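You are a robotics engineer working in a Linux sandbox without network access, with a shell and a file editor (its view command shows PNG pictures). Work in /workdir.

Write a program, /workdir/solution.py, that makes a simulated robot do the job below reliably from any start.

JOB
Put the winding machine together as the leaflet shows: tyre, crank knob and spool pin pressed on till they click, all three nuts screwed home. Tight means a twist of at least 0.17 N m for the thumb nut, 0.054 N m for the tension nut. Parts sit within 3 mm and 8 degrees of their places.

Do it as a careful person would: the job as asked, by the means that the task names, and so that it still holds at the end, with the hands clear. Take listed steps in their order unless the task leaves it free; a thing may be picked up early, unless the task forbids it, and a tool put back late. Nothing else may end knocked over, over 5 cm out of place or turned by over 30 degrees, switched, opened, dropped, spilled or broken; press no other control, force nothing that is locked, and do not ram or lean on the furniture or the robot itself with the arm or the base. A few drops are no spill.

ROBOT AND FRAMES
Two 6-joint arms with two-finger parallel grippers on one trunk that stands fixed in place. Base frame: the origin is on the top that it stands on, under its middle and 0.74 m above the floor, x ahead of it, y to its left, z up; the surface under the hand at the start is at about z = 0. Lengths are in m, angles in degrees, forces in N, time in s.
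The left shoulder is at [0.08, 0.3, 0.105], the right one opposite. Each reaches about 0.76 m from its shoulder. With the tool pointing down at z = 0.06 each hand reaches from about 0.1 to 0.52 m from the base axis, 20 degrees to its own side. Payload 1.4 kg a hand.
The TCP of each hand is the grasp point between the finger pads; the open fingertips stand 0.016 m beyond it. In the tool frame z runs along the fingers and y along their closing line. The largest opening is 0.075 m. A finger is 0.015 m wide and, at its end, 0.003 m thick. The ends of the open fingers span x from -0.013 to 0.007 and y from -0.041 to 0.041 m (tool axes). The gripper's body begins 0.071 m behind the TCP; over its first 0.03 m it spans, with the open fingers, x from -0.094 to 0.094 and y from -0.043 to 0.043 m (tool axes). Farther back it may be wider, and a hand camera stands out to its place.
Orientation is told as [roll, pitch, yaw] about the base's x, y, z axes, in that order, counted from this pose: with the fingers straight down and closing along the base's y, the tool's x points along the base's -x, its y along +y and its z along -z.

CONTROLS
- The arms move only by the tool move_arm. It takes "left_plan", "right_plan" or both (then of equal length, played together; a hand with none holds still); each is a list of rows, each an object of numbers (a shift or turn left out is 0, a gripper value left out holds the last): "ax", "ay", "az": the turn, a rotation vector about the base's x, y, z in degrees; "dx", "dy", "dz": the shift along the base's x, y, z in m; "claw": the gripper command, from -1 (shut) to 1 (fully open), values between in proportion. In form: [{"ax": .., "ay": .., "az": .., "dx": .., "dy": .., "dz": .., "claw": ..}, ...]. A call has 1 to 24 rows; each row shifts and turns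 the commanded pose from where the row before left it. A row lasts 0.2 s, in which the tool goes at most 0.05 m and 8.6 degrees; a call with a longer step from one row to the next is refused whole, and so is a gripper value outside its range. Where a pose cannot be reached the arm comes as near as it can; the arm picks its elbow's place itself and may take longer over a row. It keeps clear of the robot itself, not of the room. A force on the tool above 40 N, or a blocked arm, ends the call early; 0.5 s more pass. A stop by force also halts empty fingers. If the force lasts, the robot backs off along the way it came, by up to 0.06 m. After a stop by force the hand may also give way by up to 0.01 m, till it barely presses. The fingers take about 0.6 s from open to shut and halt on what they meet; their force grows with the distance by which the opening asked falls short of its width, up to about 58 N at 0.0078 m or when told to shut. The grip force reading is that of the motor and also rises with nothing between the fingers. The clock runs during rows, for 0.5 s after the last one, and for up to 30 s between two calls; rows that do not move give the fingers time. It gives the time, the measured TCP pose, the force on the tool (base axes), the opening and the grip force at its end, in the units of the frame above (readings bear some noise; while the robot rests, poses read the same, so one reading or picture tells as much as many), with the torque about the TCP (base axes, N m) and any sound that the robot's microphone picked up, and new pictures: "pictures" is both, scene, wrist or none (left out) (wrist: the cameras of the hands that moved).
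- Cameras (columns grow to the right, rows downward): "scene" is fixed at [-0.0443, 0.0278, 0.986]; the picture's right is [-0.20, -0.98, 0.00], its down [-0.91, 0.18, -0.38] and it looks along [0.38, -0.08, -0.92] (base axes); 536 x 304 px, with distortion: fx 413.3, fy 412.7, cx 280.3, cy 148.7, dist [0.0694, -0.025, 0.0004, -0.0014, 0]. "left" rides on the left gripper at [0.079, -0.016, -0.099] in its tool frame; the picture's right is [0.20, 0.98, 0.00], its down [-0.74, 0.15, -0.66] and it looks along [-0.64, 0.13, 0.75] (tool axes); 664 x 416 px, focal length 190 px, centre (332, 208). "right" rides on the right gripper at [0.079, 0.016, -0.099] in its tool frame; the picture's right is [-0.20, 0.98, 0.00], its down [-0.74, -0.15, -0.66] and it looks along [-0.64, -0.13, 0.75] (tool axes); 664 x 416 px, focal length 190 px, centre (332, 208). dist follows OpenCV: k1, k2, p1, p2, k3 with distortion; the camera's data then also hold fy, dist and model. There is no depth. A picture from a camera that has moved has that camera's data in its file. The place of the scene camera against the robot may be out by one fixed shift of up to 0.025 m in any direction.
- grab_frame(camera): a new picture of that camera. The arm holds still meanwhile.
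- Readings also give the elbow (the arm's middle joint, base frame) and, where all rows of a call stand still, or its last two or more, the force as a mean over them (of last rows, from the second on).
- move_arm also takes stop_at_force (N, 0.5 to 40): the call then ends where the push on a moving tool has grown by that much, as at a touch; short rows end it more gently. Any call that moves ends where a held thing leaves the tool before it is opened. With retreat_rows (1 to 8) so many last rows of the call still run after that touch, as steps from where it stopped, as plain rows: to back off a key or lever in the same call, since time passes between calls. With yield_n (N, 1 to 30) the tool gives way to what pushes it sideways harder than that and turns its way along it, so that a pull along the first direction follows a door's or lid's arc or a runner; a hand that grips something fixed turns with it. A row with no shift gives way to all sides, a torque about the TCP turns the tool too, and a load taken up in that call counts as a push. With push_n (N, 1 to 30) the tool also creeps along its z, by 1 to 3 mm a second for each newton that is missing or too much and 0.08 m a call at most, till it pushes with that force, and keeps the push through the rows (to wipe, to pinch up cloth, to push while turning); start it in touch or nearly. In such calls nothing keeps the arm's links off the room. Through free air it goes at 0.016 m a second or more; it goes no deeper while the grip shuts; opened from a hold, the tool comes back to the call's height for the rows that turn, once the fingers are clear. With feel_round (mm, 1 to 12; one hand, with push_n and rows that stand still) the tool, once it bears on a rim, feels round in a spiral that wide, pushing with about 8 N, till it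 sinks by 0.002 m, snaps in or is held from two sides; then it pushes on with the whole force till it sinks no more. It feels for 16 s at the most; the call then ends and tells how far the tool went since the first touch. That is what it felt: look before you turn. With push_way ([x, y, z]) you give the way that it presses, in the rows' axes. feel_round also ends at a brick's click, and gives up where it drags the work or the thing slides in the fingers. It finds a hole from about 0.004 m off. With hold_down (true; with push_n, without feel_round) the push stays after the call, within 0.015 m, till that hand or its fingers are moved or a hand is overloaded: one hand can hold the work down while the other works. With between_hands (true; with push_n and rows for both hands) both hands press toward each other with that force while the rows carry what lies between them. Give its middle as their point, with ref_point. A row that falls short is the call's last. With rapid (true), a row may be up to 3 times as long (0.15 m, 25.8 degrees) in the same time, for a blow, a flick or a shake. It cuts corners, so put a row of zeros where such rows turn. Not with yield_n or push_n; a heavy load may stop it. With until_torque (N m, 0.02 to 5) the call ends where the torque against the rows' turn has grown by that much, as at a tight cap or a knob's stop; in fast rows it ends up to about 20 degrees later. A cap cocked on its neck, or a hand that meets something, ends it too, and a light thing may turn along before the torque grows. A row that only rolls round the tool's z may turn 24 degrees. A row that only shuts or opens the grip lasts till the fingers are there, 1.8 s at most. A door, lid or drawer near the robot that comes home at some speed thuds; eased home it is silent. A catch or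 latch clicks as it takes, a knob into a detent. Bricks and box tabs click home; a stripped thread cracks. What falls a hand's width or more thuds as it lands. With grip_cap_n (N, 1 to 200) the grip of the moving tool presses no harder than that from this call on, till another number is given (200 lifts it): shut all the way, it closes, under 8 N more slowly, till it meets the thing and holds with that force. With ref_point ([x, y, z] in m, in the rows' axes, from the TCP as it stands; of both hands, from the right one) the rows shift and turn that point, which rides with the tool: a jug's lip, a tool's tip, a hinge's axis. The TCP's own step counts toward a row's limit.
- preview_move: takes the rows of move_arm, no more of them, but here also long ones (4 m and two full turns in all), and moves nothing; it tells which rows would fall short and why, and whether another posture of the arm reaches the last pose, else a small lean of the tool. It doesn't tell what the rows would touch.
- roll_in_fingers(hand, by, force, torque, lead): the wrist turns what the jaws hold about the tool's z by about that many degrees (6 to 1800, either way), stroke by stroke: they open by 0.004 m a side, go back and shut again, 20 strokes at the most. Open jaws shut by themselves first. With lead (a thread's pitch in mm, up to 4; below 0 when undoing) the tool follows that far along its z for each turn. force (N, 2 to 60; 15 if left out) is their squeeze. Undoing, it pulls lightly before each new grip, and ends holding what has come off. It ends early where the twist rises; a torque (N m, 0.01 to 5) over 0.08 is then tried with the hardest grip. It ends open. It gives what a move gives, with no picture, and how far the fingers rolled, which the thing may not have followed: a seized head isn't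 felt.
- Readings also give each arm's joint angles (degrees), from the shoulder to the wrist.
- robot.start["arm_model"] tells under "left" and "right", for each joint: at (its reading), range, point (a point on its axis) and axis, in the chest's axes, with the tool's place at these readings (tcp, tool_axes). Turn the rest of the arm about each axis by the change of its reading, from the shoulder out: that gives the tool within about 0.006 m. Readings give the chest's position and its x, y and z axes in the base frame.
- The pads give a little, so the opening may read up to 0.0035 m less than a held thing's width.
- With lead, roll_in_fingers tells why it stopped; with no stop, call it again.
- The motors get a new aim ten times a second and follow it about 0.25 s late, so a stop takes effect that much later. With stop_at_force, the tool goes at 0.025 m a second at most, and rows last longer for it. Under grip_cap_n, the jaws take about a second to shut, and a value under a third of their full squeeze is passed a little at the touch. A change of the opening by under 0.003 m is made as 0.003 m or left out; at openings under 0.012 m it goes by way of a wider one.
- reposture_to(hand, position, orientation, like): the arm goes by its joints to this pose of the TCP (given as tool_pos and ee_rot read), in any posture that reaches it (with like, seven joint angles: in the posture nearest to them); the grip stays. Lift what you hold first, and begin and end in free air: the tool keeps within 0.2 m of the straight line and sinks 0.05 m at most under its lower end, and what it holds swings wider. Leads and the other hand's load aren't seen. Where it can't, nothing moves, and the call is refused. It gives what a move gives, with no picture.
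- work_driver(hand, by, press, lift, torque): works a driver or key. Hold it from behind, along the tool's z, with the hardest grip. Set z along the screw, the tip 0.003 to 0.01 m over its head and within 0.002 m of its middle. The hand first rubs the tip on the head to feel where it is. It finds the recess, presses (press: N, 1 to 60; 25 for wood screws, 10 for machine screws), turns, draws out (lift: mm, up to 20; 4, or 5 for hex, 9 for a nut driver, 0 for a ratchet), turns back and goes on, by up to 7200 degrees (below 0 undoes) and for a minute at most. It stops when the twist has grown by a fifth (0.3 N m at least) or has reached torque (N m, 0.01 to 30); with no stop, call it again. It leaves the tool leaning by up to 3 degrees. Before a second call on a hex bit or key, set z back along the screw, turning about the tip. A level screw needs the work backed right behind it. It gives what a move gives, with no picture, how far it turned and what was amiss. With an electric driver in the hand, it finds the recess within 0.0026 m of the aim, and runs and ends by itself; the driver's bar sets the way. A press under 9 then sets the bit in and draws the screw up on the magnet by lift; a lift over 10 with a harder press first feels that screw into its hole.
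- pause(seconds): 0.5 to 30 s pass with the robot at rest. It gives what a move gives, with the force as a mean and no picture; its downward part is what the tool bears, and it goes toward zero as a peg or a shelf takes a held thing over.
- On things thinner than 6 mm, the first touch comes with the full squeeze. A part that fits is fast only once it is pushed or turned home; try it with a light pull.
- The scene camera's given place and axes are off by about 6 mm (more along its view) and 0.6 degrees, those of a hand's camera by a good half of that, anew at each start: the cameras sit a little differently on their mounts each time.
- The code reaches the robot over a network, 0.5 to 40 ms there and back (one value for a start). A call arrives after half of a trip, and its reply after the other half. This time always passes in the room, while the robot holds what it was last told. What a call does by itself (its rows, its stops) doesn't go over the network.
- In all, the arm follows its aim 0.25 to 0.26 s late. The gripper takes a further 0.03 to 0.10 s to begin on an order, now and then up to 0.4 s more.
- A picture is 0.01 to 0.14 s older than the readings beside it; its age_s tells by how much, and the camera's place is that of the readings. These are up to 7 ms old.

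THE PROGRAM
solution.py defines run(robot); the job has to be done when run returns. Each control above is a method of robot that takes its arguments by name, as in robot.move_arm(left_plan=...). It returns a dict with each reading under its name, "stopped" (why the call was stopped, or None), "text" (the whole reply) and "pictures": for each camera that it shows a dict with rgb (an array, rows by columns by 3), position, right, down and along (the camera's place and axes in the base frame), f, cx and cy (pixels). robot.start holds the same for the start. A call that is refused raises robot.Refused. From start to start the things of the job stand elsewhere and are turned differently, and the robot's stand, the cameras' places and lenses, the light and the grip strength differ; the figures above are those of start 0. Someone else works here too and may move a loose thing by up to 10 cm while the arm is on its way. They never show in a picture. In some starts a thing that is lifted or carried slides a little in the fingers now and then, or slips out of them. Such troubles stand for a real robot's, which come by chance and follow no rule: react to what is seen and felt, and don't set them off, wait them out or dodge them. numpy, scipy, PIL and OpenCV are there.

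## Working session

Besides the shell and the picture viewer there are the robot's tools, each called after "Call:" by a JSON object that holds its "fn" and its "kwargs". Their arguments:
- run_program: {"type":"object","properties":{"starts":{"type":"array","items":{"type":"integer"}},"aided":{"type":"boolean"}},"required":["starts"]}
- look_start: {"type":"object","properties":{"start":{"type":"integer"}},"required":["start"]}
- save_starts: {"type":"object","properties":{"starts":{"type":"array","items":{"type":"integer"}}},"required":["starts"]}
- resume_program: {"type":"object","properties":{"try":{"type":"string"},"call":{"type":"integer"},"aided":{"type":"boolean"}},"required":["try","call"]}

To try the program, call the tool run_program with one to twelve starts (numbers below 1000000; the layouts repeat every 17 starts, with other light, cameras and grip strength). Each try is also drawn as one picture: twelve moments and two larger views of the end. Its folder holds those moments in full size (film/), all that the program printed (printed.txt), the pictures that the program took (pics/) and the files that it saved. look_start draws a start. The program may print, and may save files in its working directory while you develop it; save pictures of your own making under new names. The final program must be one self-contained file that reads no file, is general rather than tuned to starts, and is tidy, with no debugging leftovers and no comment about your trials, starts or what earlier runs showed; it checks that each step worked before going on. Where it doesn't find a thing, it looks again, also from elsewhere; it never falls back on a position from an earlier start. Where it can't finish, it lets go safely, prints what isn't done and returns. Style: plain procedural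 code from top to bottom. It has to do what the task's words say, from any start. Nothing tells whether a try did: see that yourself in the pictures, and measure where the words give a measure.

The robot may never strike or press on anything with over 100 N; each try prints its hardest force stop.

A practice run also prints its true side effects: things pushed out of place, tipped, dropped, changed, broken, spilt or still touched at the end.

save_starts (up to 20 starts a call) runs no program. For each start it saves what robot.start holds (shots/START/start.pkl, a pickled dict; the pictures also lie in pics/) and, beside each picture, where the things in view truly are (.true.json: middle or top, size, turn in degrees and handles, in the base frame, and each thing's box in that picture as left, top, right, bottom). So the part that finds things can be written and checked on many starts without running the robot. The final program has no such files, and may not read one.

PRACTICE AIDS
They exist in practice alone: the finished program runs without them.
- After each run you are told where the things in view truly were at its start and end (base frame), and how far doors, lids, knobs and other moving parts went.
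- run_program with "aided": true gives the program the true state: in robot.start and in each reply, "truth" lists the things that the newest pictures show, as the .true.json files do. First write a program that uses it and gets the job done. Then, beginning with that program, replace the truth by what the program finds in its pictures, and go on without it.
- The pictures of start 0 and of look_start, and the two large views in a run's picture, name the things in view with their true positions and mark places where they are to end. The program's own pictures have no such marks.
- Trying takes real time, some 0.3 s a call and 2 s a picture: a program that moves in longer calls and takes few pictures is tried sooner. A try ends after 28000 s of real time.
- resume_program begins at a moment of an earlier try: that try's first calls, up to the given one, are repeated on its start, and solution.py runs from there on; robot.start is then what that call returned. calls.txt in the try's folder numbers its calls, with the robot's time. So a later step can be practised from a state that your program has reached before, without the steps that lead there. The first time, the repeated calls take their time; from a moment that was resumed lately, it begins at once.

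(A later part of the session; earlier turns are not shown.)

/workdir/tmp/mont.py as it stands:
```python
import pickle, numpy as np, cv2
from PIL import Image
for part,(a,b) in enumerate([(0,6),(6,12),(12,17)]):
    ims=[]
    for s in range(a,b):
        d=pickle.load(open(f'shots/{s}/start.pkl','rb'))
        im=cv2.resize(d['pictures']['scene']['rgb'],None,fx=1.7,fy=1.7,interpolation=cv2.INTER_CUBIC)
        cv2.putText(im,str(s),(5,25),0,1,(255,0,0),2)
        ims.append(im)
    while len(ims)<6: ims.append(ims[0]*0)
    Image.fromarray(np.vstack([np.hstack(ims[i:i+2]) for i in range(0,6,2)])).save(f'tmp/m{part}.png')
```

```bash
cd /workdir; for s in 4 13; do echo == $s; grep -v "^  #\|^  shot\|roll tip\|base found\|^learn" runs/024_start$s/log.txt | awk '/===== knob/{f=1} f||/=====|SLID|DRAG/' | cut -c1-210 | head -56; done
```

```text
== 4
DRAG (-71.9, -22) [-165.  -60.    0.] [-165.4  -58.7    0.     0.     0.    -1. ] spare -153.85603051702634 -8.00240231536148 23.22953389947566
SLID [ 14. -19.   0.   0.   0.  13.] -8.53374524623851
===== wheel sim 24 real 23 cpu 3 rss 143
===== spacer sim 58 real 52 cpu 5 rss 156
===== spacer sim 87 real 79 cpu 5 rss 156
===== bar sim 143 real 140 cpu 9 rss 157
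===== crank sim 190 real 193 cpu 10 rss 157
===== knob sim 361 real 381 cpu 17 rss 244
LOOK knob [(0.3, array([309.5, 323.1,  14.5]), 89), (0.3, array([309.5, 323.1,  14.5]), 89)] true [309. 324.  14.] t89
PICK knob merit 0.18 [0.1 0.4 0.9] {'cost': 3.6, 'direct': 0.0, 'lean': 90.0, 'opening': 30.6, 'hover': 23.9, 'room': 4.5, 'rise': 0.1, 'elbow': 91.8, 'previews': 1.0} yaw 27
  miss [-0.5 -0.3  0.8]
  HELD merit 0.48 found 0.66 [18.4 -0.8  9.9] axis [-57.3   0.1]
REST (array([303.9, 364.1,  14.1]), np.float64(89.0), array([-0.1, -0. , -1. ]))
LOOK knob [(0.28, array([292.3, 352.3,  14.7]), 89), (0.28, array([292.3, 352.3,  14.7]), 89)] true [293. 352.  14.] t89
PICK knob merit 0.33 [0.2 0.3 2.2] {'cost': 3.7, 'direct': 0.0, 'lean': 90.0, 'opening': 40.5, 'hover': 24.1, 'room': 4.5, 'rise': 0.4, 'elbow': 63.9, 'previews': 1.0} yaw -17
  miss [0.7 0.  0.2]
  HELD merit 0.66 found 0.75 [ 0.4 12.9  8.1] axis [  0.1 -57.3]
REST (array([303.9, 364.1,  14.1]), np.float64(89.0), array([ 0., -0., -1.]))
LOOK knob [(0.3, array([298.6, 351.2,  14.6]), 89), (0.3, array([298.6, 351.2,  14.6]), 89)] true [300. 350.  14.] t89
PICK knob merit 0.38 [-0.2  0.5  0.8] {'cost': 3.7, 'direct': 0.0, 'lean': 90.0, 'opening': 40.5, 'hover': 24.1, 'room': 4.5, 'rise': 0.2, 'elbow': 67.9, 'previews': 1.0} yaw -17
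  miss [0.3 0.3 0.9]
  HELD merit 0.67 found 0.75 [-1.6 13.3  8.5] axis [  0.4 -57.3]
REST (array([303.9, 364.1,  14.1]), np.float64(89.0), array([ 0., -0., -1.]))
LOOK knob [(0.34, array([298.6, 351.1,  14.6]), 89), (0.34, array([298.6, 351.1,  14.6]), 89)] true [299. 350.  14.] t89
PICK knob merit 0.37 [0.6 0.2 0.4] {'cost': 3.7, 'direct': 0.0, 'lean': 90.0, 'opening': 40.5, 'hover': 24.1, 'room': 4.5, 'rise': 0.2, 'elbow': 68.2, 'previews': 1.0} yaw -18
  miss [-0.4  0.1 -1.2]
  HELD merit 0.67 found 0.74 [ 0.1 13.2  8.1] axis [ -0.2 -57.3]
REST (array([303.9, 364.1,  14.1]), np.float64(89.0), array([-0., -0., -1.]))
LOOK knob [(0.35, array([299.8, 351. ,  14.7]), 89), (0.35, array([299.8, 351. ,  14.7]), 89)] true [301. 350.  14.] t89
PICK knob merit 0.35 [-0.   0.6  1.6] {'cost': 3.7, 'direct': 0.0, 'lean': 90.0, 'opening': 40.5, 'hover': 24.1, 'room': 4.5, 'rise': 0.3, 'elbow': 69.4, 'previews': 1.0} yaw -18
  miss [-0.9 -0.2 -0.2]
  HELD merit 0.64 found 0.78 [-1.2 12.9  8.2] axis [ -0.1 -57.3]
REST (array([303.9, 364.1,  14.1]), np.float64(89.0), array([ 0., -0., -1.]))
LOOK knob [(0.34, array([298.8, 352.1,  14.7]), 89), (0.34, array([298.8, 352.1,  14.7]), 89)] true [300. 352.  14.] t89
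PICK knob merit 0.37 [0.8 0.5 1.2] {'cost': 3.7, 'direct': 0.0, 'lean': 90.0, 'opening': 40.5, 'hover': 24.1, 'room': 4.5, 'rise': 0.4, 'elbow': 68.6, 'previews': 1.0} yaw -18
  miss [0.5 0.4 0.6]
  HELD merit 0.67 found 0.75 [ 0.2 13.1  8.6] axis [  0.1 -57.3]
REST (array([303.9, 364.1,  14.1]), np.float64(89.0), array([-0., -0., -1.]))
LOOK knob [(0.32, array([300.8, 351.6,  14.6]), 89), (0.32, array([300.8, 351.6,  14.6]), 89)] true [302. 352.  14.] t89
PICK knob merit 0.37 [0.6 0.2 1.1] {'cost': 3.7, 'direct': 0.0, 'lean': 90.0, 'opening': 40.5, 'hover': 24.1, 'room': 4.5, 'rise': 0.3, 'elbow': 68.2, 'previews': 1.0} yaw -15
  miss [-0.5 -0.8 -0.1]
  HELD merit 0.69 found 0.76 [-1.  13.1  7.7] axis [ -0.2 -57.3]
REST (array([303.9, 364.1,  14.1]), np.float64(89.0), array([ 0., -0., -1.]))
LOOK knob [(0.3, array([298.9, 350.5,  14.6]), 89), (0.3, array([298.9, 350.5,  14.6]), 89)] true [300. 350.  14.] t89
PICK knob merit 0.32 [0.6 0.  0.9] {'cost': 3.7, 'direct': 0.0, 'lean': 90.0, 'opening': 40.5, 'hover': 24.1, 'room': 4.5, 'rise': 0.3, 'elbow': 66.6, 'previews': 1.0} yaw -15
  miss [ 0.2 -0.8  0.1]
  HELD merit 0.68 found 0.77 [-1.9 13.1  7.6] axis [ -0.1 -57.3]
REST (array([303.9, 364.1,  14.1]), np.float64(89.0), array([ 0., -0., -1.]))
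LOOK knob [(0.36, array([298.6, 350.4,  14.6]), 89), (0.36, array([298.6, 350.4,  14.6]), 89)] true [300. 350.  14.] t89
PICK knob merit 0.38 [-0.2  0.7  0.8] {'cost': 3.7, 'direct': 0.0, 'lean': 90.0, 'opening': 40.5, 'hover': 24.1, 'room': 4.5, 'rise': 0.3, 'elbow': 68.2, 'previews': 1.0} yaw -18
  miss [ 0.2 -0.4 -0.6]
  HELD merit 0.68 found 0.77 [-1.2 13.1  7.5] axis [ -0.2 -57.3]
REST (array([303.9, 364.1,  14.1]), np.float64(89.0), array([-0., -0., -1.]))
FAILED [('knob', (54.0, -22), 58.6, 68.6, 4)]
END sim 577 real 623 cpu 24 rss 244
== 13
DRAG (26.1, -22) [-105.   30.    0.] [-98.3  34.4   0.    0.    0.   13.5] spare -58.189834324513136 22.42455761983245 25.472346456295327
SLID [-3.8  7.7  0.   0.   0.  -1.6] 21.864008002599995
===== wheel sim 27 real 22 cpu 2 rss 144
===== spacer sim 54 real 47 cpu 3 rss 158
===== spacer sim 85 real 77 cpu 4 rss 158
===== bar sim 122 real 109 cpu 4 rss 158
===== crank sim 179 real 177 cpu 5 rss 158
===== knob sim 263 real 266 cpu 11 rss 255
LOOK knob [(0.38, array([228. , 219.1,   9.5]), 79), (0.34, array([227.8, 219.5,   8.3]), 89)] true [224. 224.   8.] t89
PICK knob merit 0.27 [-0.2  0.1  0.1] {'cost': 7.0, 'direct': 0.0, 'lean': 75.0, 'opening': 30.6, 'hover': 26.0, 'room': 0.5, 'rise': 0.7, 'elbow': 20.9, 'previews': 2.0} yaw -104
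  miss [-0.4 -0.3  2.8]
  HELD merit 0.32 found 0.47 [18.2 -1.3 23.6] axis [-47.   -0.3]
REST (array([295.7, 236.3,   6.1]), np.float64(4.000000000000042), array([-0.8, -0. , -0.6]))
LOOK knob [(0.27, array([307.4, 236.6,  16.4]), 62), (0.25, array([309.8, 237.7,  24.1]), 0)] true [302. 239.  14.] t89
PICK knob merit 0.23 [ 4.2  0.6 -0. ] {'cost': 1.9, 'direct': 0.0, 'lean': 45.0, 'opening': 30.6, 'hover': 26.2, 'room': 4.5, 'rise': -1.6, 'elbow': 125.1, 'previews': 1.0} yaw 36
  miss [-0.8  0.5  0.3]
  HELD merit 0.39 found 0.64 [17.6 -1.5 15.2] axis [-54.6  -0.2]
REST (array([308.9, 259.4,  14.1]), np.float64(89.0), array([ 0.3,  0. , -1. ]))
LOOK knob [(0.42, array([298.4, 248.1,  14.5]), 89), (0.39, array([301. , 251.7,  18.2]), 91)] true [293. 251.  14.] t89
PICK knob merit 0.29 [6.  4.4 0.8] {'cost': 2.6, 'direct': 0.0, 'lean': -55.0, 'opening': 30.6, 'hover': 25.7, 'room': 4.5, 'rise': 0.1, 'elbow': 83.3, 'previews': 2.0} yaw 43
  miss [-0.4  0.8  2.4]
  HELD merit 0.37 found 0.51 [-19.   -0.8  19.8] axis [51.5 -0.3]
REST (array([313.2, 246.2,  14.1]), np.float64(89.0), array([-0.4,  0. , -0.9]))
LOOK knob [(0.53, array([291.1, 251.7,  21.9]), 91), (0.37, array([291.9, 249.5,  14.6]), 89)] true [286. 253.  14.] t89
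PICK knob merit 0.38 [ 0. -0.  0.] {'cost': 3.5, 'direct': 0.0, 'lean': -90.0, 'opening': 30.6, 'hover': 24.1, 'room': 4.5, 'rise': 4.0, 'elbow': 50.4, 'previews': 3.0} yaw -13
  miss [ 0.7  0.1 -0.6]
  HELD merit 0.23 found 0.31 [-20.2  -0.5   9.6] axis [57.3  0.2]
REST (array([313.2, 246.2,  14.1]), np.float64(89.0), array([ 0.,  0., -1.]))
LOOK knob [(0.49, array([298.8, 245.7,  21.8]), 88), (0.38, array([300.9, 243.5,  14.6]), 89)] true [294. 247.  14.] t89
PICK knob merit 0.44 [ 0.6 -0.7 -0.1] {'cost': 3.5, 'direct': 0.0, 'lean': -90.0, 'opening': 30.6, 'hover': 24.0, 'room': 4.5, 'rise': 4.0, 'elbow': 61.9, 'previews': 3.0} yaw -11
  miss [-0.6  0.5 -1.3]
  HELD merit 0.29 found 0.38 [-21.1  -0.6   8.1] axis [57.3  0.1]
REST (array([313.2, 246.2,  14.1]), np.float64(89.0), array([ 0., -0., -1.]))
LOOK knob [(0.43, array([295.6, 249. ,  21.2]), 86), (0.34, array([298.5, 247.6,  18.5]), 65)] true [291. 250.  14.] t89
PICK knob merit 0.45 [ 1.7 -1.6 -0.1] {'cost': 3.5, 'direct': 0.0, 'lean': -85.0, 'opening': 30.6, 'hover': 24.0, 'room': 4.5, 'rise': 4.0, 'elbow': 55.0, 'previews': 4.0} yaw -12
  miss [-0.1  0.2 -1.4]
  HELD merit 0.30 found 0.33 [-19.9  -0.5   9.1] axis [57.1 -0. ]
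REST (array([313.2, 246.2,  14.1]), np.float64(89.0), array([-0.1,  0. , -1. ]))
LOOK knob [(0.46, array([297.9, 246.3,  22. ]), 88), (0.37, array([299.3, 243.7,  14.6]), 89)] true [294. 248.  14.] t89
PICK knob merit 0.45 [ 0.5 -0.6  0.1] {'cost': 3.5, 'direct': 0.0, 'lean': -90.0, 'opening': 30.6, 'hover': 24.1, 'room': 4.5, 'rise': 4.0, 'elbow': 61.8, 'previews': 3.0} yaw -11
  miss [ 0.7 -0.3 -0.4]
  HELD merit 0.23 found 0.32 [-22.4  -0.6   7.7] axis [57.3 -0.1]
REST (array([313.2, 246.2,  14.1]), np.float64(89.0), array([ 0., -0., -1.]))
LOOK knob [(0.42, array([299.9, 250. ,  22. ]), 84), (0.36, array([302.3, 247.4,  14.7]), 89)] true [297. 251.  14.] t89
PICK knob merit 0.41 [ 1.  -1.1  0.2] {'cost': 3.5, 'direct': 0.0, 'lean': -85.0, 'opening': 30.6, 'hover': 24.2, 'room': 4.5, 'rise': 4.0, 'elbow': 59.3, 'previews': 4.0} yaw -15
  miss [-0.4  0.1 -0.7]
  HELD merit 0.30 found 0.37 [-20.9  -0.6  10.4] axis [57.1 -0.2]
REST (array([313.2, 246.2,  14.1]), np.float64(89.0), array([-0.1,  0. , -1. ]))
LOOK knob [(0.45, array([298.3, 248.4,  22.6]), 88), (0.34, array([299.4, 246.5,  17.5]), 87)] true [294. 251.  14.] t89
PICK knob merit 0.50 [ 0.4 -0.6 -0.6] {'cost': 3.5, 'direct': 0.0, 'lean': -90.0, 'opening': 30.6, 'hover': 24.0, 'room': 4.5, 'rise': 4.0, 'elbow': 61.0, 'previews': 3.0} yaw -11
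  miss [-0.6  0.6 -1.5]
  HELD merit 0.25 found 0.33 [-22.3  -0.6   8.3] axis [57.3  0.2]
REST (array([313.2, 246.2,  14.1]), np.float64(89.0), array([ 0.,  0., -1.]))
FAILED [('knob', (54.0, -22), 58.6, 68.6, 4)]
END sim 501 real 522 cpu 19 rss 255
```

```bash
cd /workdir; for s in 6 9; do echo == $s; grep -v "^  #\|^  shot\|roll tip\|base found\|^learn" runs/024_start$s/log.txt | awk '/===== tyre/{f=1} /===== (wheel|bobbin)/{f=0} f' | cut -c1-230 | head -40; done
```

```text
== 6
===== tyre sim 78 real 68 cpu 4 rss 157
LOOK tyre [(0.7, array([136.8, 247.9,   3.8]), 0)] true [136. 249.   5.] t0
PICK tyre merit 0.66 [-4.4  4.7  0.3] {'cost': 2.9, 'direct': 0.0, 'lean': -30.0, 'opening': 39.7, 'hover': 20.0, 'room': 4.5, 'rise': 0.1, 'elbow': 15.9, 'previews': 8.0} yaw 15
  miss [0.3 0.5 0.7]
NOT PICKED tyre False
LOOK tyre [(0.0, array([128.9, 235.6,   2.1]), 0)] true [ 99. 289.   5.] t0
SEEK tyre None [(0.12, array([266., 232.,   9.])), (0.05, array([422., 198.,  10.])), (0.04, array([452., 210.,  10.])), (0.01, array([440., 196.,  10.]))] true [ 99. 289.   5.] t0
SEEK tyre None [(0.26, array([ 334., -338.,    9.])), (0.14, array([ 407., -280.,    8.])), (0.01, array([ 400., -224.,   11.]))] true [ 99. 289.   5.] t0
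LOOK tyre [(0.24, array([ 332.6, -340. ,    9.3]), 0), (0.16, array([ 356.8, -327.8,    8.7]), 0)] true [ 99. 289.   5.] t0
SEEK tyre (25, 50, 75, 90, 105, 140, 180) [(0.12, array([230., 273.,  19.])), (0.12, array([262., 234.,  10.])), (0.08, array([232., 222.,  18.])), (0.08, array([260., 232.,  13.]))] true [ 99. 289.   5.] t0
FAILED [('tyre', (-25.5, -22), 15.6, 60, 14)]
== 9
===== tyre sim 50 real 42 cpu 2 rss 158
LOOK tyre [(0.73, array([129.4, 198.3,   4.6]), 0)] true [129. 198.   5.] t0
PICK tyre merit 0.01 [ 3.9  5.2 -0. ] {'cost': 2.2, 'direct': 0.0, 'lean': -15.0, 'opening': 39.7, 'hover': 20.0, 'room': 4.5, 'rise': 0.9, 'elbow': 29.6, 'previews': 4.0} yaw -15
NOT PICKED tyre False
LOOK tyre [(0.0, array([133.5, 210. ,   6.6]), 0)] true [ 51. 242.   5.] t0
SEEK tyre None [(0.02, array([ 70., 416.,   4.])), (0.0, array([476., 339.,   3.]))] true [ 51. 242.   5.] t0
SEEK tyre None [(0.21, array([ 235., -200.,    9.])), (0.1, array([ 430., -252.,    9.])), (0.02, array([ 430., -195.,   10.]))] true [ 51. 242.   5.] t0
LOOK tyre [(0.23, array([ 234.6, -197.7,    9.7]), 0)] true [ 51. 242.   5.] t0
SEEK tyre (25, 50, 75, 90, 105, 140, 180) [(0.09, array([422., 227.,  20.])), (0.09, array([460., 260.,  16.])), (0.07, array([441., 342.,  19.])), (0.03, array([424., 265.,   9.]))] true [ 51. 242.   5.] t0
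FAILED [('tyre', (-25.5, -22), 15.6, 60, 14)]
```

```bash
cd /workdir; awk '/===== tyre/{f=1} /SEEK/{f=0} f' runs/024_start9/log.txt | cut -c1-200 | head -30; awk '/===== tyre/{f=1} /SEEK/{f=0} f' runs/024_start6/log.txt | cut -c1-200 | head -30; cat dev/mont.py
```

```text
===== tyre sim 50 real 42 cpu 2 rss 158
  #48 t53.4 l  n14 d[-132.7  135.6    4.6] c60 -> p[164.5 142.8  79.4] F[ 2 -2  1] T[0.1, 0.03, 0.0] w60.2 g0  
  shot 10 l
  #50 t57.8 l  n19 d[ 1.3  2.9 -5.4] -> p[165.2 144.3  72.7] F[ 2 -2  1] T[-0.02, 0.02, -0.06] w60.2 g0  
  shot 11 l
LOOK tyre [(0.73, array([129.4, 198.3,   4.6]), 0)] true [129. 198.   5.] t0
  #52 t60.9 l  n10 d[-26.9  49.  -34.4] c50 -> p[140.6 194.1  39.4] F[-1  0  2] T[0.07, 0.06, 0.05] w49.3 g0  
  shot 12 l
PICK tyre merit 0.01 [ 3.9  5.2 -0. ] {'cost': 2.2, 'direct': 0.0, 'lean': -15.0, 'opening': 39.7, 'hover': 20.0, 'room': 4.5, 'rise': 0.9, 'elbow': 29.6, 'previews': 4.0} yaw -15
NOT PICKED tyre False
  #54 t63.5 l  n10 d[133.6 184.2 120.4] -> p[273.  380.2 158.5] F[1 1 1] T[-0.01, -0.01, 0.08] w49.3 g0  
  #55 t68.5 r  n22 d[-144.6  537.6  -79.8] c60 -> p[127.5 164.2  86.4] F[0 2 2] T[-0.07, 0.0, -0.01] w59.8 g0  
  shot 13 r
  #57 t70.9 r  n9 d[ 0.1 -1.6 -3.3] -> p[124.9 159.7  77.6] F[-1 -4 -2] T[0.03, -0.05, 0.07] w59.8 g0  
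  shot 14 r
LOOK tyre [(0.0, array([133.5, 210. ,   6.6]), 0)] true [ 51. 242.   5.] t0
  #59 t75.9 r  n22 d[ 146.3 -536.5   85.4] -> p[ 275.9 -375.   166.3] F[-1  1 -2] T[0.02, -0.05, 0.06] w59.8 g0  
  #60 t78.3 l  n9 d[-178.8 -263.6  -25.1] c0 -> p[ 92.5 116.1 133.4] F[ 1  1 -1] T[-0.01, -0.03, -0.09] w0.0 g43  
  shot 15 l
  #62 t80.7 l  n9 d[32.3  7.  -0.9] c0 -> p[124.5 125.  133.1] F[ 1 -1 -1] T[0.02, 0.02, 0.06] w0.0 g43  
  shot 16 l
  #64 t82.3 l  n5 d[90.2 66.6 -1.6] c0 -> p[215.  188.8 131.2] F[-2  0  0] T[0.03, 0.05, 0.04] w0.0 g43  
  shot 17 l
  #66 t83.9 l  n5 d[ 34.1 111.3  -0.6] c0 -> p[249.6 300.9 131.1] F[-1  0 -2] T[0.02, -0.02, -0.01] w0.0 g43  
  shot 18 l
  #68 t86.1 l  n8 d[-2.7 30.2  0.1] c0 -> p[248.3 330.7 132.1] F[ 0 -1  0] T[0.03, -0.07, 0.08] w0.0 g44  
  shot 19 l
  #70 t89.3 l  n13 d[-34.9  76.7  -1.8] c0 -> p[212.4 406.6 129.9] F[-1 -2  0] T[-0.01, -0.02, -0.04] w0.0 g43  
  shot 20 l
  #72 t90.6 l  n3 d[109.1  15.5  -0.2] c0 -> p[322.3 423.9 128.4] F[-6 -3 -3] T[0.05, -0.03, 0.05] w0.0 g43  
===== tyre sim 78 real 68 cpu 4 rss 157
  #67 t79.9 l  n9 d[ 48.9 176.4   3. ] c60 -> p[220.1 178.2  79.2] F[ 0 -1  2] T[0.02, 0.06, 0.03] w59.7 g0  
  shot 14 l
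  #69 t84.3 l  n19 d[-0.2 13.1 -4.2] -> p[220.5 194.   73.4] F[-3  1 -2] T[-0.04, 0.05, -0.06] w59.7 g0  
  shot 15 l
LOOK tyre [(0.7, array([136.8, 247.9,   3.8]), 0)] true [136. 249.   5.] t0
  #71 t88.3 l  n10 d[-64.6  53.3 -40.5] c50 -> p[155.8 246.4  33.4] F[ 1 -1  2] T[0.02, 0.07, 0.05] w49.7 g0  
  shot 16 l
PICK tyre merit 0.66 [-4.4  4.7  0.3] {'cost': 2.9, 'direct': 0.0, 'lean': -30.0, 'opening': 39.7, 'hover': 20.0, 'room': 4.5, 'rise': 0.1, 'elbow': 15.9, 'previews': 8.0} yaw 15
  #73 t89.6 l  n1 d[-5.2  5.6 -6. ] c40 -> p[150.7 251.3  27.3] F[0 0 1] T[0.01, 0.05, 0.05] w39.6 g0  
  #74 t90.4 l  n1 d[  0.4   1.  -10.4] -> p[149.9 253.6  16.5] F[ 4  1 -2] T[-0.07, 0.03, 0.02] w39.6 g0  
  #75 t91.2 l  n1 d[ 1.1 -1.1 -3.7] -> p[151.3 252.7  13.5] F[4 2 0] T[0.03, -0.01, -0.08] w39.6 g0  
  miss [0.3 0.5 0.7]
  #76 t94.0 l  n1 d[0. 0. 0.] c0 {'grip_cap_n': 6}-> p[151.5 252.4  13.1] F[2 0 1] T[-0.03, 0.09, 0.02] w0.0 g46  
  #77 t94.9 l  n1 d[0. 0. 0.] c40 -> p[151.3 252.4  13.4] F[0 0 0] T[0.0, 0.06, -0.02] w40.0 g0  
  #78 t96.0 l  n3 d[ 0.  -0.1 25.1] -> p[150.8 252.3  36.9] F[-1  0 -2] T[0.0, -0.01, 0.02] w40.0 g0  
NOT PICKED tyre False
  #79 t98.4 l  n9 d[132.5 124.4 125.5] -> p[283.8 375.3 160.6] F[-4 -2 -5] T[-0.06, -0.01, -0.01] w40.0 g0  
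  #80 t103.7 r  n24 d[-133.9  595.6  -79.4] c60 -> p[136.7 212.6  84.9] F[-1  0  1] T[-0.07, 0.0, 0.04] w59.7 g0  
  shot 17 r
  #82 t105.7 r  n7 d[ 1.5  2.5 -4.3] -> p[140.8 216.5  79.6] F[ 0 -8 -2] T[0.09, 0.11, 0.01] w59.7 g0  
  shot 18 r
LOOK tyre [(0.0, array([128.9, 235.6,   2.1]), 0)] true [ 99. 289.   5.] t0
  #84 t111.1 r  n24 d[ 131.8 -596.6   81.7] -> p[ 272.7 -379.7  158.8] F[2 0 1] T[-0.04, 0.02, -0.02] w59.7 g0  
  #85 t113.5 l  n9 d[-192.1 -267.1  -27. ] c0 -> p[ 91.9 109.4 135.5] F[-1 -2  2] T[0.06, -0.06, 0.03] w0.0 g0  
  shot 19 l
  #87 t115.9 l  n9 d[32.9  3.6 -3.3] c0 -> p[125.2 114.7 132.4] F[-1  0 -3] T[0.08, -0.05, 0.05] w0.0 g0  
  shot 20 l
  #89 t117.5 l  n5 d[94.5 68.7 -0.5] c0 -> p[218.7 184.5 130.9] F[-1  0  0] T[-0.02, 0.06, -0.07] w0.0 g0  
  shot 21 l
import sys;sys.path.insert(0,'/workdir/dev')
from viz import *
# usage: mont.py run cols half k n1 n2 ...   crops round the fingertips
d=sys.argv[1]; cols,half,k=int(sys.argv[2]),int(sys.argv[3]),float(sys.argv[4]); ims=[];lab=[]
for n in sys.argv[5:]:
    dd=d
    if ':' in n: dd,n=n.split(':')
    im=cv2.imread('/workdir/runs/%s/sh/%03d.png'%(dd,int(n)))[::-1,::-1,::-1]
    if half: im=im[max(0,228-half):228+half,332-half:332+half]
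    ims.append(cv2.resize(im,None,fx=k,fy=k,interpolation=cv2.INTER_CUBIC)); lab.append(n)
sheet(ims,cols,'/workdir/tmp/a.png',lab)
```

```bash
cd /workdir; python dev/mont.py 024_start9 3 0 0.75 10 11 12 13 14 15 024_start6:15 024_start6:16 024_start6:17; tail -c 1500 runs/024_start9/printed.txt; ls runs/024_start9 runs/024_start9/film
```

```text
runs/024_start9:
calls.txt
cell.pkl
film
film.png
log.txt
pics
printed.txt
sh
solution.py

runs/024_start9/film:
00_0s.png
01_18s.png
02_41s.png
03_61s.png
04_82s.png
05_102s.png
06_130s.png
07_154s.png
08_187s.png
09_220s.png
10_275s.png
11_322s.png
```

View /workdir/tmp/a.png

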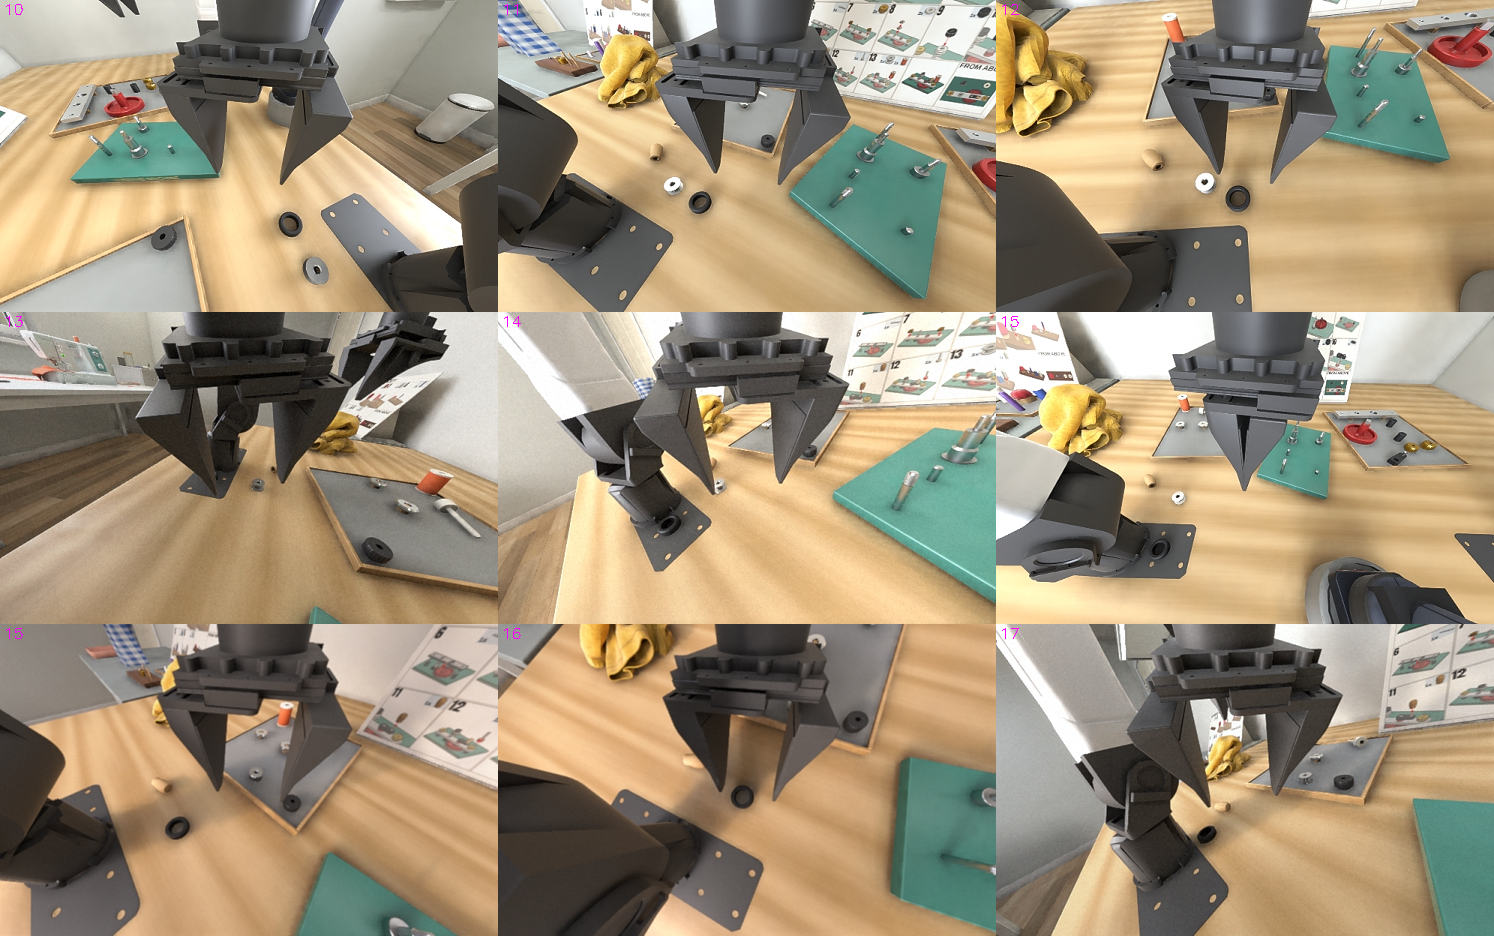

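```bash
cd /workdir; cat > tmp/sum.sh <<'E'
#!/bin/bash
# usage: sum.sh run from to
grep -v "^  #\|^  shot\|roll tip\|base found\|^learn\|^  miss" runs/$1/log.txt | awk -v a="$2" -v b="$3" '$0~a{f=1} b!=""&&$0~b{f=0} f' | sed -e "s/array(//g; s/np.float64//g; s/'//g; s/previews: //; s/opening: /op/; s/hover: /hv/; s/direct: /d/; s/  */ /g" | sed -E 's/([0-9]\.[0-9]{2})[0-9]+/\1/g' | cut -c1-${4:-190}
E
chmod +x tmp/sum.sh; tmp/sum.sh 024_start1 "READY" "" | head -70
```

```text
READY sim 114 real 139 cpu 36 rss 244
DRAG (-25.5, -22) [-90. -15. 0.] [-89.7 -16.1 0. 0. 0. 2. ] spare -34.55 30.85 31.41
SLID [ 12.9 -15.1 0. 0. 0. 13.4] 11.63
DRAG (26.1, -22) [-15. 15. 0.] [-14.8 15.1 0. 0. 0. 0.4] spare 11.27 24.51 34.15
SLID [ 5.3 -5.3 0. 0. 0. 3. ] 23.37
SETTLED sim 176 real 184 cpu 39 rss 244
===== spindle sim 176 real 184 cpu 39 rss 244
LOOK spindle [(0.37, [131.2, 260.2, 23.6]), 0), (0.36, [131.1, 260.4, 22.8]), 0)] true [130. 258. 23.] t0
PICK spindle merit 0.29 [-0.9 -3. -0.1] {cost: 2.5, d0.0, lean: -35.0, op25.9, hv38.9, room: 4.3, rise: 0.7, elbow: 4.8, 7.0} yaw 15
 HELD merit 0.23 found 0.36 [-10.1 -1. 31. ] axis [29.2 -0. ]
REST ([264.5, 116.1, -0.2]), (0.0), [ 0.5, -0. , -0.9]))
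LOOK spindle [(0.39, [264.8, 115. , 23.1]), 0), (0.38, [264.5, 115. , 22.7]), 0)] true [266. 115. 23.] t0
PICK spindle merit 0.48 [0.1 0.5 0.3] {cost: 0.0, d1.0, lean: 0.0, op25.9, hv37.5, room: 4.5, rise: 0.2, elbow: 94.6, 1.0} yaw -48
 HELD merit 0.28 found 0.44 [-6.4 -1.1 31.2] axis [12.6 -0.6]
REST ([297.1, 108.2, -0.2]), (0.0), [ 0.2, -0. , -1. ]))
LOOK spindle [(0.41, [292.3, 109. , 26.3]), 0), (0.39, [291. , 109.5, 23.7]), 0)] true [293. 109. 23.] t0
PICK spindle merit 0.51 [-1.7 1.1 -0.7] {cost: 0.0, d1.0, lean: 0.0, op25.9, hv37.5, room: 4.5, rise: 3.4, elbow: 109.9, 1.0} yaw -46
 HELD merit 0.28 found 0.42 [-2.3 0.4 31.9] axis [12. 0.1]
REST ([297.1, 108.2, -0.2]), (0.0), [ 0.2, 0. , -1. ]))
LOOK spindle [(0.43, [292.1, 108. , 23.7]), 0), (0.42, [292.7, 107.5, 26.4]), 0)] true [293. 106. 23.] t0
PICK spindle merit 0.50 [-0.2 -0.8 0.3] {cost: 0.0, d1.0, lean: 0.0, op25.9, hv37.5, room: 4.5, rise: 0.8, elbow: 110.8, 1.0} yaw -45
 HELD merit 0.29 found 0.42 [-1.2 0.4 31.7] axis [12.1 0.2]
REST ([297.1, 108.2, -0.2]), (0.0), [ 0.2, 0. , -1. ]))
LOOK spindle [(0.35, [294.4, 106.7, 25.4]), 0), (0.33, [292.1, 106.6, 23.1]), 0)] true [294. 106. 23.] t0
PICK spindle merit 0.53 [-2.9 1. -0.2] {cost: 0.0, d1.0, lean: 0.0, op25.9, hv37.5, room: 4.5, rise: 2.4, elbow: 111.8, 1.0} yaw -46
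 HELD merit 0.28 found 0.43 [-2.3 0.6 31.4] axis [11.9 -0.1]
REST ([297.1, 108.2, -0.2]), (0.0), [ 0.2, -0. , -1. ]))
LOOK spindle [(0.44, [291.9, 105.4, 26. ]), 0), (0.36, [290.9, 105.3, 23.3]), 0)] true [293. 105. 23.] t0
PICK spindle merit 0.50 [-1. 0.3 -1. ] {cost: 0.0, d1.0, lean: 0.0, op25.9, hv37.5, room: 4.5, rise: 3.0, elbow: 111.0, 1.0} yaw -47
 HELD merit 0.31 found 0.44 [-2.5 0.5 32.4] axis [12.5 -0.2]
REST ([297.1, 108.2, -0.2]), (0.0), [ 0.2, -0. , -1. ]))
LOOK spindle [(0.4, [292.8, 107.5, 24.1]), 0), (0.39, [294.4, 106.1, 26.3]), 0)] true [295. 106. 23.] t0
PICK spindle merit 0.52 [ 1. -1.3 0.1] {cost: 0.0, d1.0, lean: 0.0, op25.9, hv37.5, room: 4.5, rise: 1.2, elbow: 111.2, 1.0} yaw -45
 HELD merit 0.30 found 0.40 [-2.6 1.1 32.1] axis [11.4 -0.2]
REST ([297.1, 108.2, -0.2]), (0.0), [ 0.2, -0. , -1. ]))
LOOK spindle [(0.38, [294.3, 107.7, 25.1]), 0), (0.34, [292.2, 109.8, 23.9]), 0)] true [294. 107. 23.] t0
PICK spindle merit 0.50 [-2.2 1. -0.4] {cost: 0.0, d1.0, lean: 0.0, op25.9, hv37.6, room: 4.5, rise: 2.1, elbow: 111.5, 1.0} yaw -46
 HELD merit 0.31 found 0.43 [-1.9 0.6 31.7] axis [12. -0.3]
REST ([297.1, 108.2, -0.2]), (0.0), [ 0.2, -0. , -1. ]))
LOOK spindle [(0.5, [294.9, 106.3, 22.9]), 0), (0.41, [294.2, 105.7, 25.4]), 0)] true [295. 106. 23.] t0
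PICK spindle merit 0.49 [-0.8 0.2 -0.8] {cost: 0.0, d1.0, lean: 0.0, op25.9, hv37.5, room: 4.5, rise: 0.0, elbow: 112.8, 1.0} yaw -45
 HELD merit 0.29 found 0.41 [-1. 0.6 32.2] axis [12.1 0. ]
REST ([297.1, 108.2, -0.2]), (0.0), [ 0.2, 0. , -1. ]))
FAILED [(spindle, (-25.5, -22), 13.6, 29.2, 4)]
===== tyre sim 394 real 380 cpu 46 rss 244
LOOK tyre [(0.55, [343.3, 214.5, 10.1]), 0), (0.54, [342.9, 215.5, 11.7]), 0)] true [344. 214. 11.] t0
PICK tyre merit 0.62 [ 1.8 -0.8 0.3] {cost: 0.0, d1.0, lean: 0.0, op39.7, hv20.0, room: 4.5, rise: 0.4, elbow: 113.2, 1.0} yaw -15
 HELD merit 0.43 found 0.79 [ 0.1 -1.8 15.5] axis [0.2 0. ]
 HELD merit 0.71 found 0.82 [ 0.1 -2.1 15.6] axis [0.4 0.1]
TRY tyre (0, 0) start [ 0.2 -0.5 -1. 0.2 0.2 0. ]
 pushed to -2.6 (want < 14.0 of 44.4) [ 0.5 -0.8 -2.6 -0.3 -0.1 0.1]
 PRESS 5 -3.73 0
 PRESS 22 -6.37 0
SEEN tyre merit 0.64 [-0.8 0.4 -2.8] true [-24. -23.] y162 t0 z[14, 24]
 PRESS 5 -3.83 0
 PRESS 22 -6.46 0
SEEN tyre merit 0.61 [-0.8 0. -2.8] true [-24. -23.] y162 t0 z[14, 24]
 PRESS 5 -3.60 0
 PRESS 22 -6.23 0
SEEN tyre merit 0.62 [-0.8 0. -2.8] true [-24. -23.] y162 t0 z[14, 24]
FAILED [(tyre, (-25.5, -22), 15.6, 60, 14)]
===== bobbin sim 473 real 462 cpu 47 rss 244
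LOOK bobbin [(0.42, [249.7, 315.3, 14. ]), 0), (0.42, [250.7, 315. , 12.7]), 5)] true [253. 316. 12.] t0
PICK bobbin merit 0.51 [ 1.1 -0.2 -0.3] {cost: 0.0, d1.0, lean: 0.0, op34.0, hv20.7, room: 4.4, rise: 2.3, elbow: 29.0, 1.0} yaw 0
 HELD merit 0.32 found 0.50 [-0.6 -1. 14.7] axis [ 0.5 -0.3]
 HELD merit 0.35 found 0.54 [-1.1 -1.4 15.9] axis [-0.1 -0.3]
TRY bobbin (0, 0) start [-0. -0.1 -1.2 0.1 0.1 0.2]
 pushed to -15.4 (want < 4.0 of 14.4) [ -0.3 -0.6 -15.4 -0.6 -0.4 0. ]
 HELD merit 0.46 found 0.66 [-1.3 -2.1 16.3] axis [ 2. -0.4]
TRY bobbin (0, 0) start [ 0.5 -0.3 -0.6 0.1 0.1 0. ]
```

```bash
cd /workdir; tmp/sum.sh 024_start4 "===== crank" "===== knob" | head -40;  tmp/sum.sh 024_start13 "===== crank" "===== knob" | head -20
```

```text
===== crank sim 190 real 193 cpu 10 rss 157
SQUARE 18 0.42 0.14 true [ 26. -22.] y113 t0 z[14, 60]
LOOK crank [(0.22, [ 234.7, -234. , 16.2]), 8), (0.21, [ 237. , -233. , 13.6]), 0)] true [ 271. -149. 16.] t0
SEEK crank None [(0.7, [ 272., -149., 15.])), (0.19, [ 274., -166., 15.])), (0.07, [ 432., -212., 16.])), (0.04, [ 427., -110., 15.]))] true [ 271. -149. 16.] t0
LOOK crank [(0.64, [ 272.6, -149.4, 13.8]), 0)] true [ 271. -149. 16.] t0
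PICK crank merit 0.56 [-0.4 0.2 -0.3] {cost: 0.4, d1.0, lean: 0.0, op33.2, hv27.5, room: 4.5, rise: -1.6, elbow: 122.3, 2.0} yaw -85
 HELD merit 0.50 found 0.58 [ 1.3 0.2 15.5] axis [-0.7 0.2]
 HELD merit 0.44 found 0.53 [ 1.1 0.2 16. ] axis [-0.9 -0. ]
TRY crank (0, 0) start [-0.4 0. -0.1 -0.1 -0.2 0.1]
 pushed to 7.5 (want < 3.0 of 10.4) [-0.8 -0.9 7.5 0.3 -0.4 0. ]
 HELD merit 0.45 found 0.53 [ 1. 0.2 16.1] axis [-0.8 -0.2]
TRY crank (0, 0) start [-0.1 0.1 0.1 0. -0. 0. ]
 pushed to 8.8 (want < 3.0 of 10.4) [-0.7 -0.5 8.8 0.4 -0.2 0.1]
 HELD merit 0.45 found 0.54 [ 0.9 0.2 16.3] axis [-0.4 -0.3]
TRY crank (-1.3, 0) start [ 0.1 -0.1 -0.4 -0.1 0. -0.1]
 pushed to 8.0 (want < 3.0 of 10.4) [-0.1 -0.3 8. 1. -0.5 -0.1]
 HELD merit 0.46 found 0.55 [ 0.9 0.2 16.3] axis [-0.5 -0.3]
TRY crank (1.3, 0) start [-0. -0.7 0.9 0.2 -0. -0.1]
 pushed to 8.9 (want < 3.0 of 10.4) [ 0.1 0.7 8.9 1. -0.4 -0. ]
 HELD merit 0.45 found 0.54 [ 1. 0.3 16.2] axis [-0.5 -0.4]
TRY crank (0, 1.5) start [-0.6 -0.9 -1.4 -0.4 0.1 -0.4]
 pushed to 8.0 (want < 3.0 of 10.4) [ 0.7 0.2 8. 0.5 -0.6 -0.4]
 HELD merit 0.45 found 0.54 [ 0.9 0.3 16.3] axis [-0.4 -0.6]
TRY crank (0, -1.5) start [-0.5 0.3 -0.2 -0. 0.1 0.4]
 pushed to 8.8 (want < 3.0 of 10.4) [-1.1 -0.5 8.8 0.1 0.1 0.4]
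 HELD merit 0.42 found 0.51 [ 1.1 0.3 16. ] axis [-0.7 -0.7]
TRY crank (-2.7, 0) start [-0.1 -0.2 -0.1 -0.1 -0.2 -0.1]
 pushed to 8.5 (want < 3.0 of 10.4) [-0.5 -1.5 8.5 0.8 -0.5 -0.2]
 HELD merit 0.42 found 0.54 [ 1.3 0.3 15.9] axis [-1. -1.]
TRY crank (2.7, 0) start [-0.7 -0.3 0.2 -0.3 0. 0.1]
 pushed to 8.0 (want < 3.0 of 10.4) [-0.7 -0.1 8. 0.3 -0.2 0. ]
 HELD merit 0.45 found 0.54 [ 1.1 0.4 16. ] axis [-0.8 -1.1]
TRY crank (0, 3) start [ 0. -0.6 -0.1 -0. 0.1 -0.1]
 pushed to 9.0 (want < 3.0 of 10.4) [ 0.2 0.5 9.1 0.2 0. -0.1]
 HELD merit 0.46 found 0.55 [ 1.1 0.5 16.1] axis [-0.7 -1.1]
TRY crank (0, -3) start [ 0.6 -0.1 0.3 -0. -0. -0.1]
 pushed to 8.3 (want < 3.0 of 10.4) [-0. -0.5 8.3 0.6 -0.3 -0. ]
REST ([266.8, -96.4, 5.8]), (0.0), [-0., -0., -1.]))
SQUARE 18 0.48 0.19 true [ 26. -22.] y113 t0 z[14, 60]
LOOK crank [(0.63, [ 277. , -105.8, 14.3]), 0)] true [ 276. -107. 16.] t0
===== crank sim 179 real 177 cpu 5 rss 158
SQUARE -27 0.34 0.10 true [ 26. -23.] y151 t0 z[14, 60]
LOOK crank [(0.25, [ 281.5, -228.2, 14.7]), 0), (0.1, [ 275.8, -230.3, 17.6]), 0)] true [ 350. -233. 16.] t0
PICK crank merit 0.00 [-2. -4.3 -0.1] {cost: 0.2, d1.0, lean: 0.0, op33.2, hv27.5, room: 4.5, rise: -0.7, elbow: 114.0, 1.0} yaw 93
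NOT PICKED crank False
LOOK crank [(0.0, [ 273.3, -224.4, 16.9]), 0)] true [ 350. -233. 16.] t0
SEEK crank None [(0.65, [ 351., -232., 15.])), (0.17, [ 346., -214., 14.])), (0.15, [ 370., -240., 16.])), (0.14, [ 70., -422., 10.]))] true?
LOOK crank [(0.67, [ 353.9, -234. , 15.3]), 0)] true [ 350. -233. 16.] t0
PICK crank merit 0.59 [-0.3 0.5 -0.8] {cost: 0.1, d1.0, lean: 0.0, op33.2, hv27.5, room: 4.5, rise: -0.1, elbow: 162.1, 1.0} yaw -30
 HELD merit 0.52 found 0.64 [-0.8 0.4 15.8] axis [-0.5 0.3]
 HELD merit 0.42 found 0.54 [-0.8 0.6 15.6] axis [-1.1 0.2]
TRY crank (0, 0) start [ 0.4 -0.3 0.2 -0.1 -0.2 -0. ]
 pushed to 9.9 (want < 3.0 of 10.4) [ 0.9 1.4 9.9 0.5 -0.4 0.1]
 HELD merit 0.38 found 0.52 [-0.9 0.7 15.8] axis [-0.7 0.1]
TRY crank (0, 0) start [-0.3 -0.5 0.8 -0.2 0.2 -0. ]
 pushed to 0.8 (want < 3.0 of 10.4) [-0.5 -0.1 0.9 0.4 -0.2 0.1]
SEEN crank merit 0.68 [-0.8 0.4 -2.4] true [ 39. -23.] y-1 t1 z[49, 69]
```

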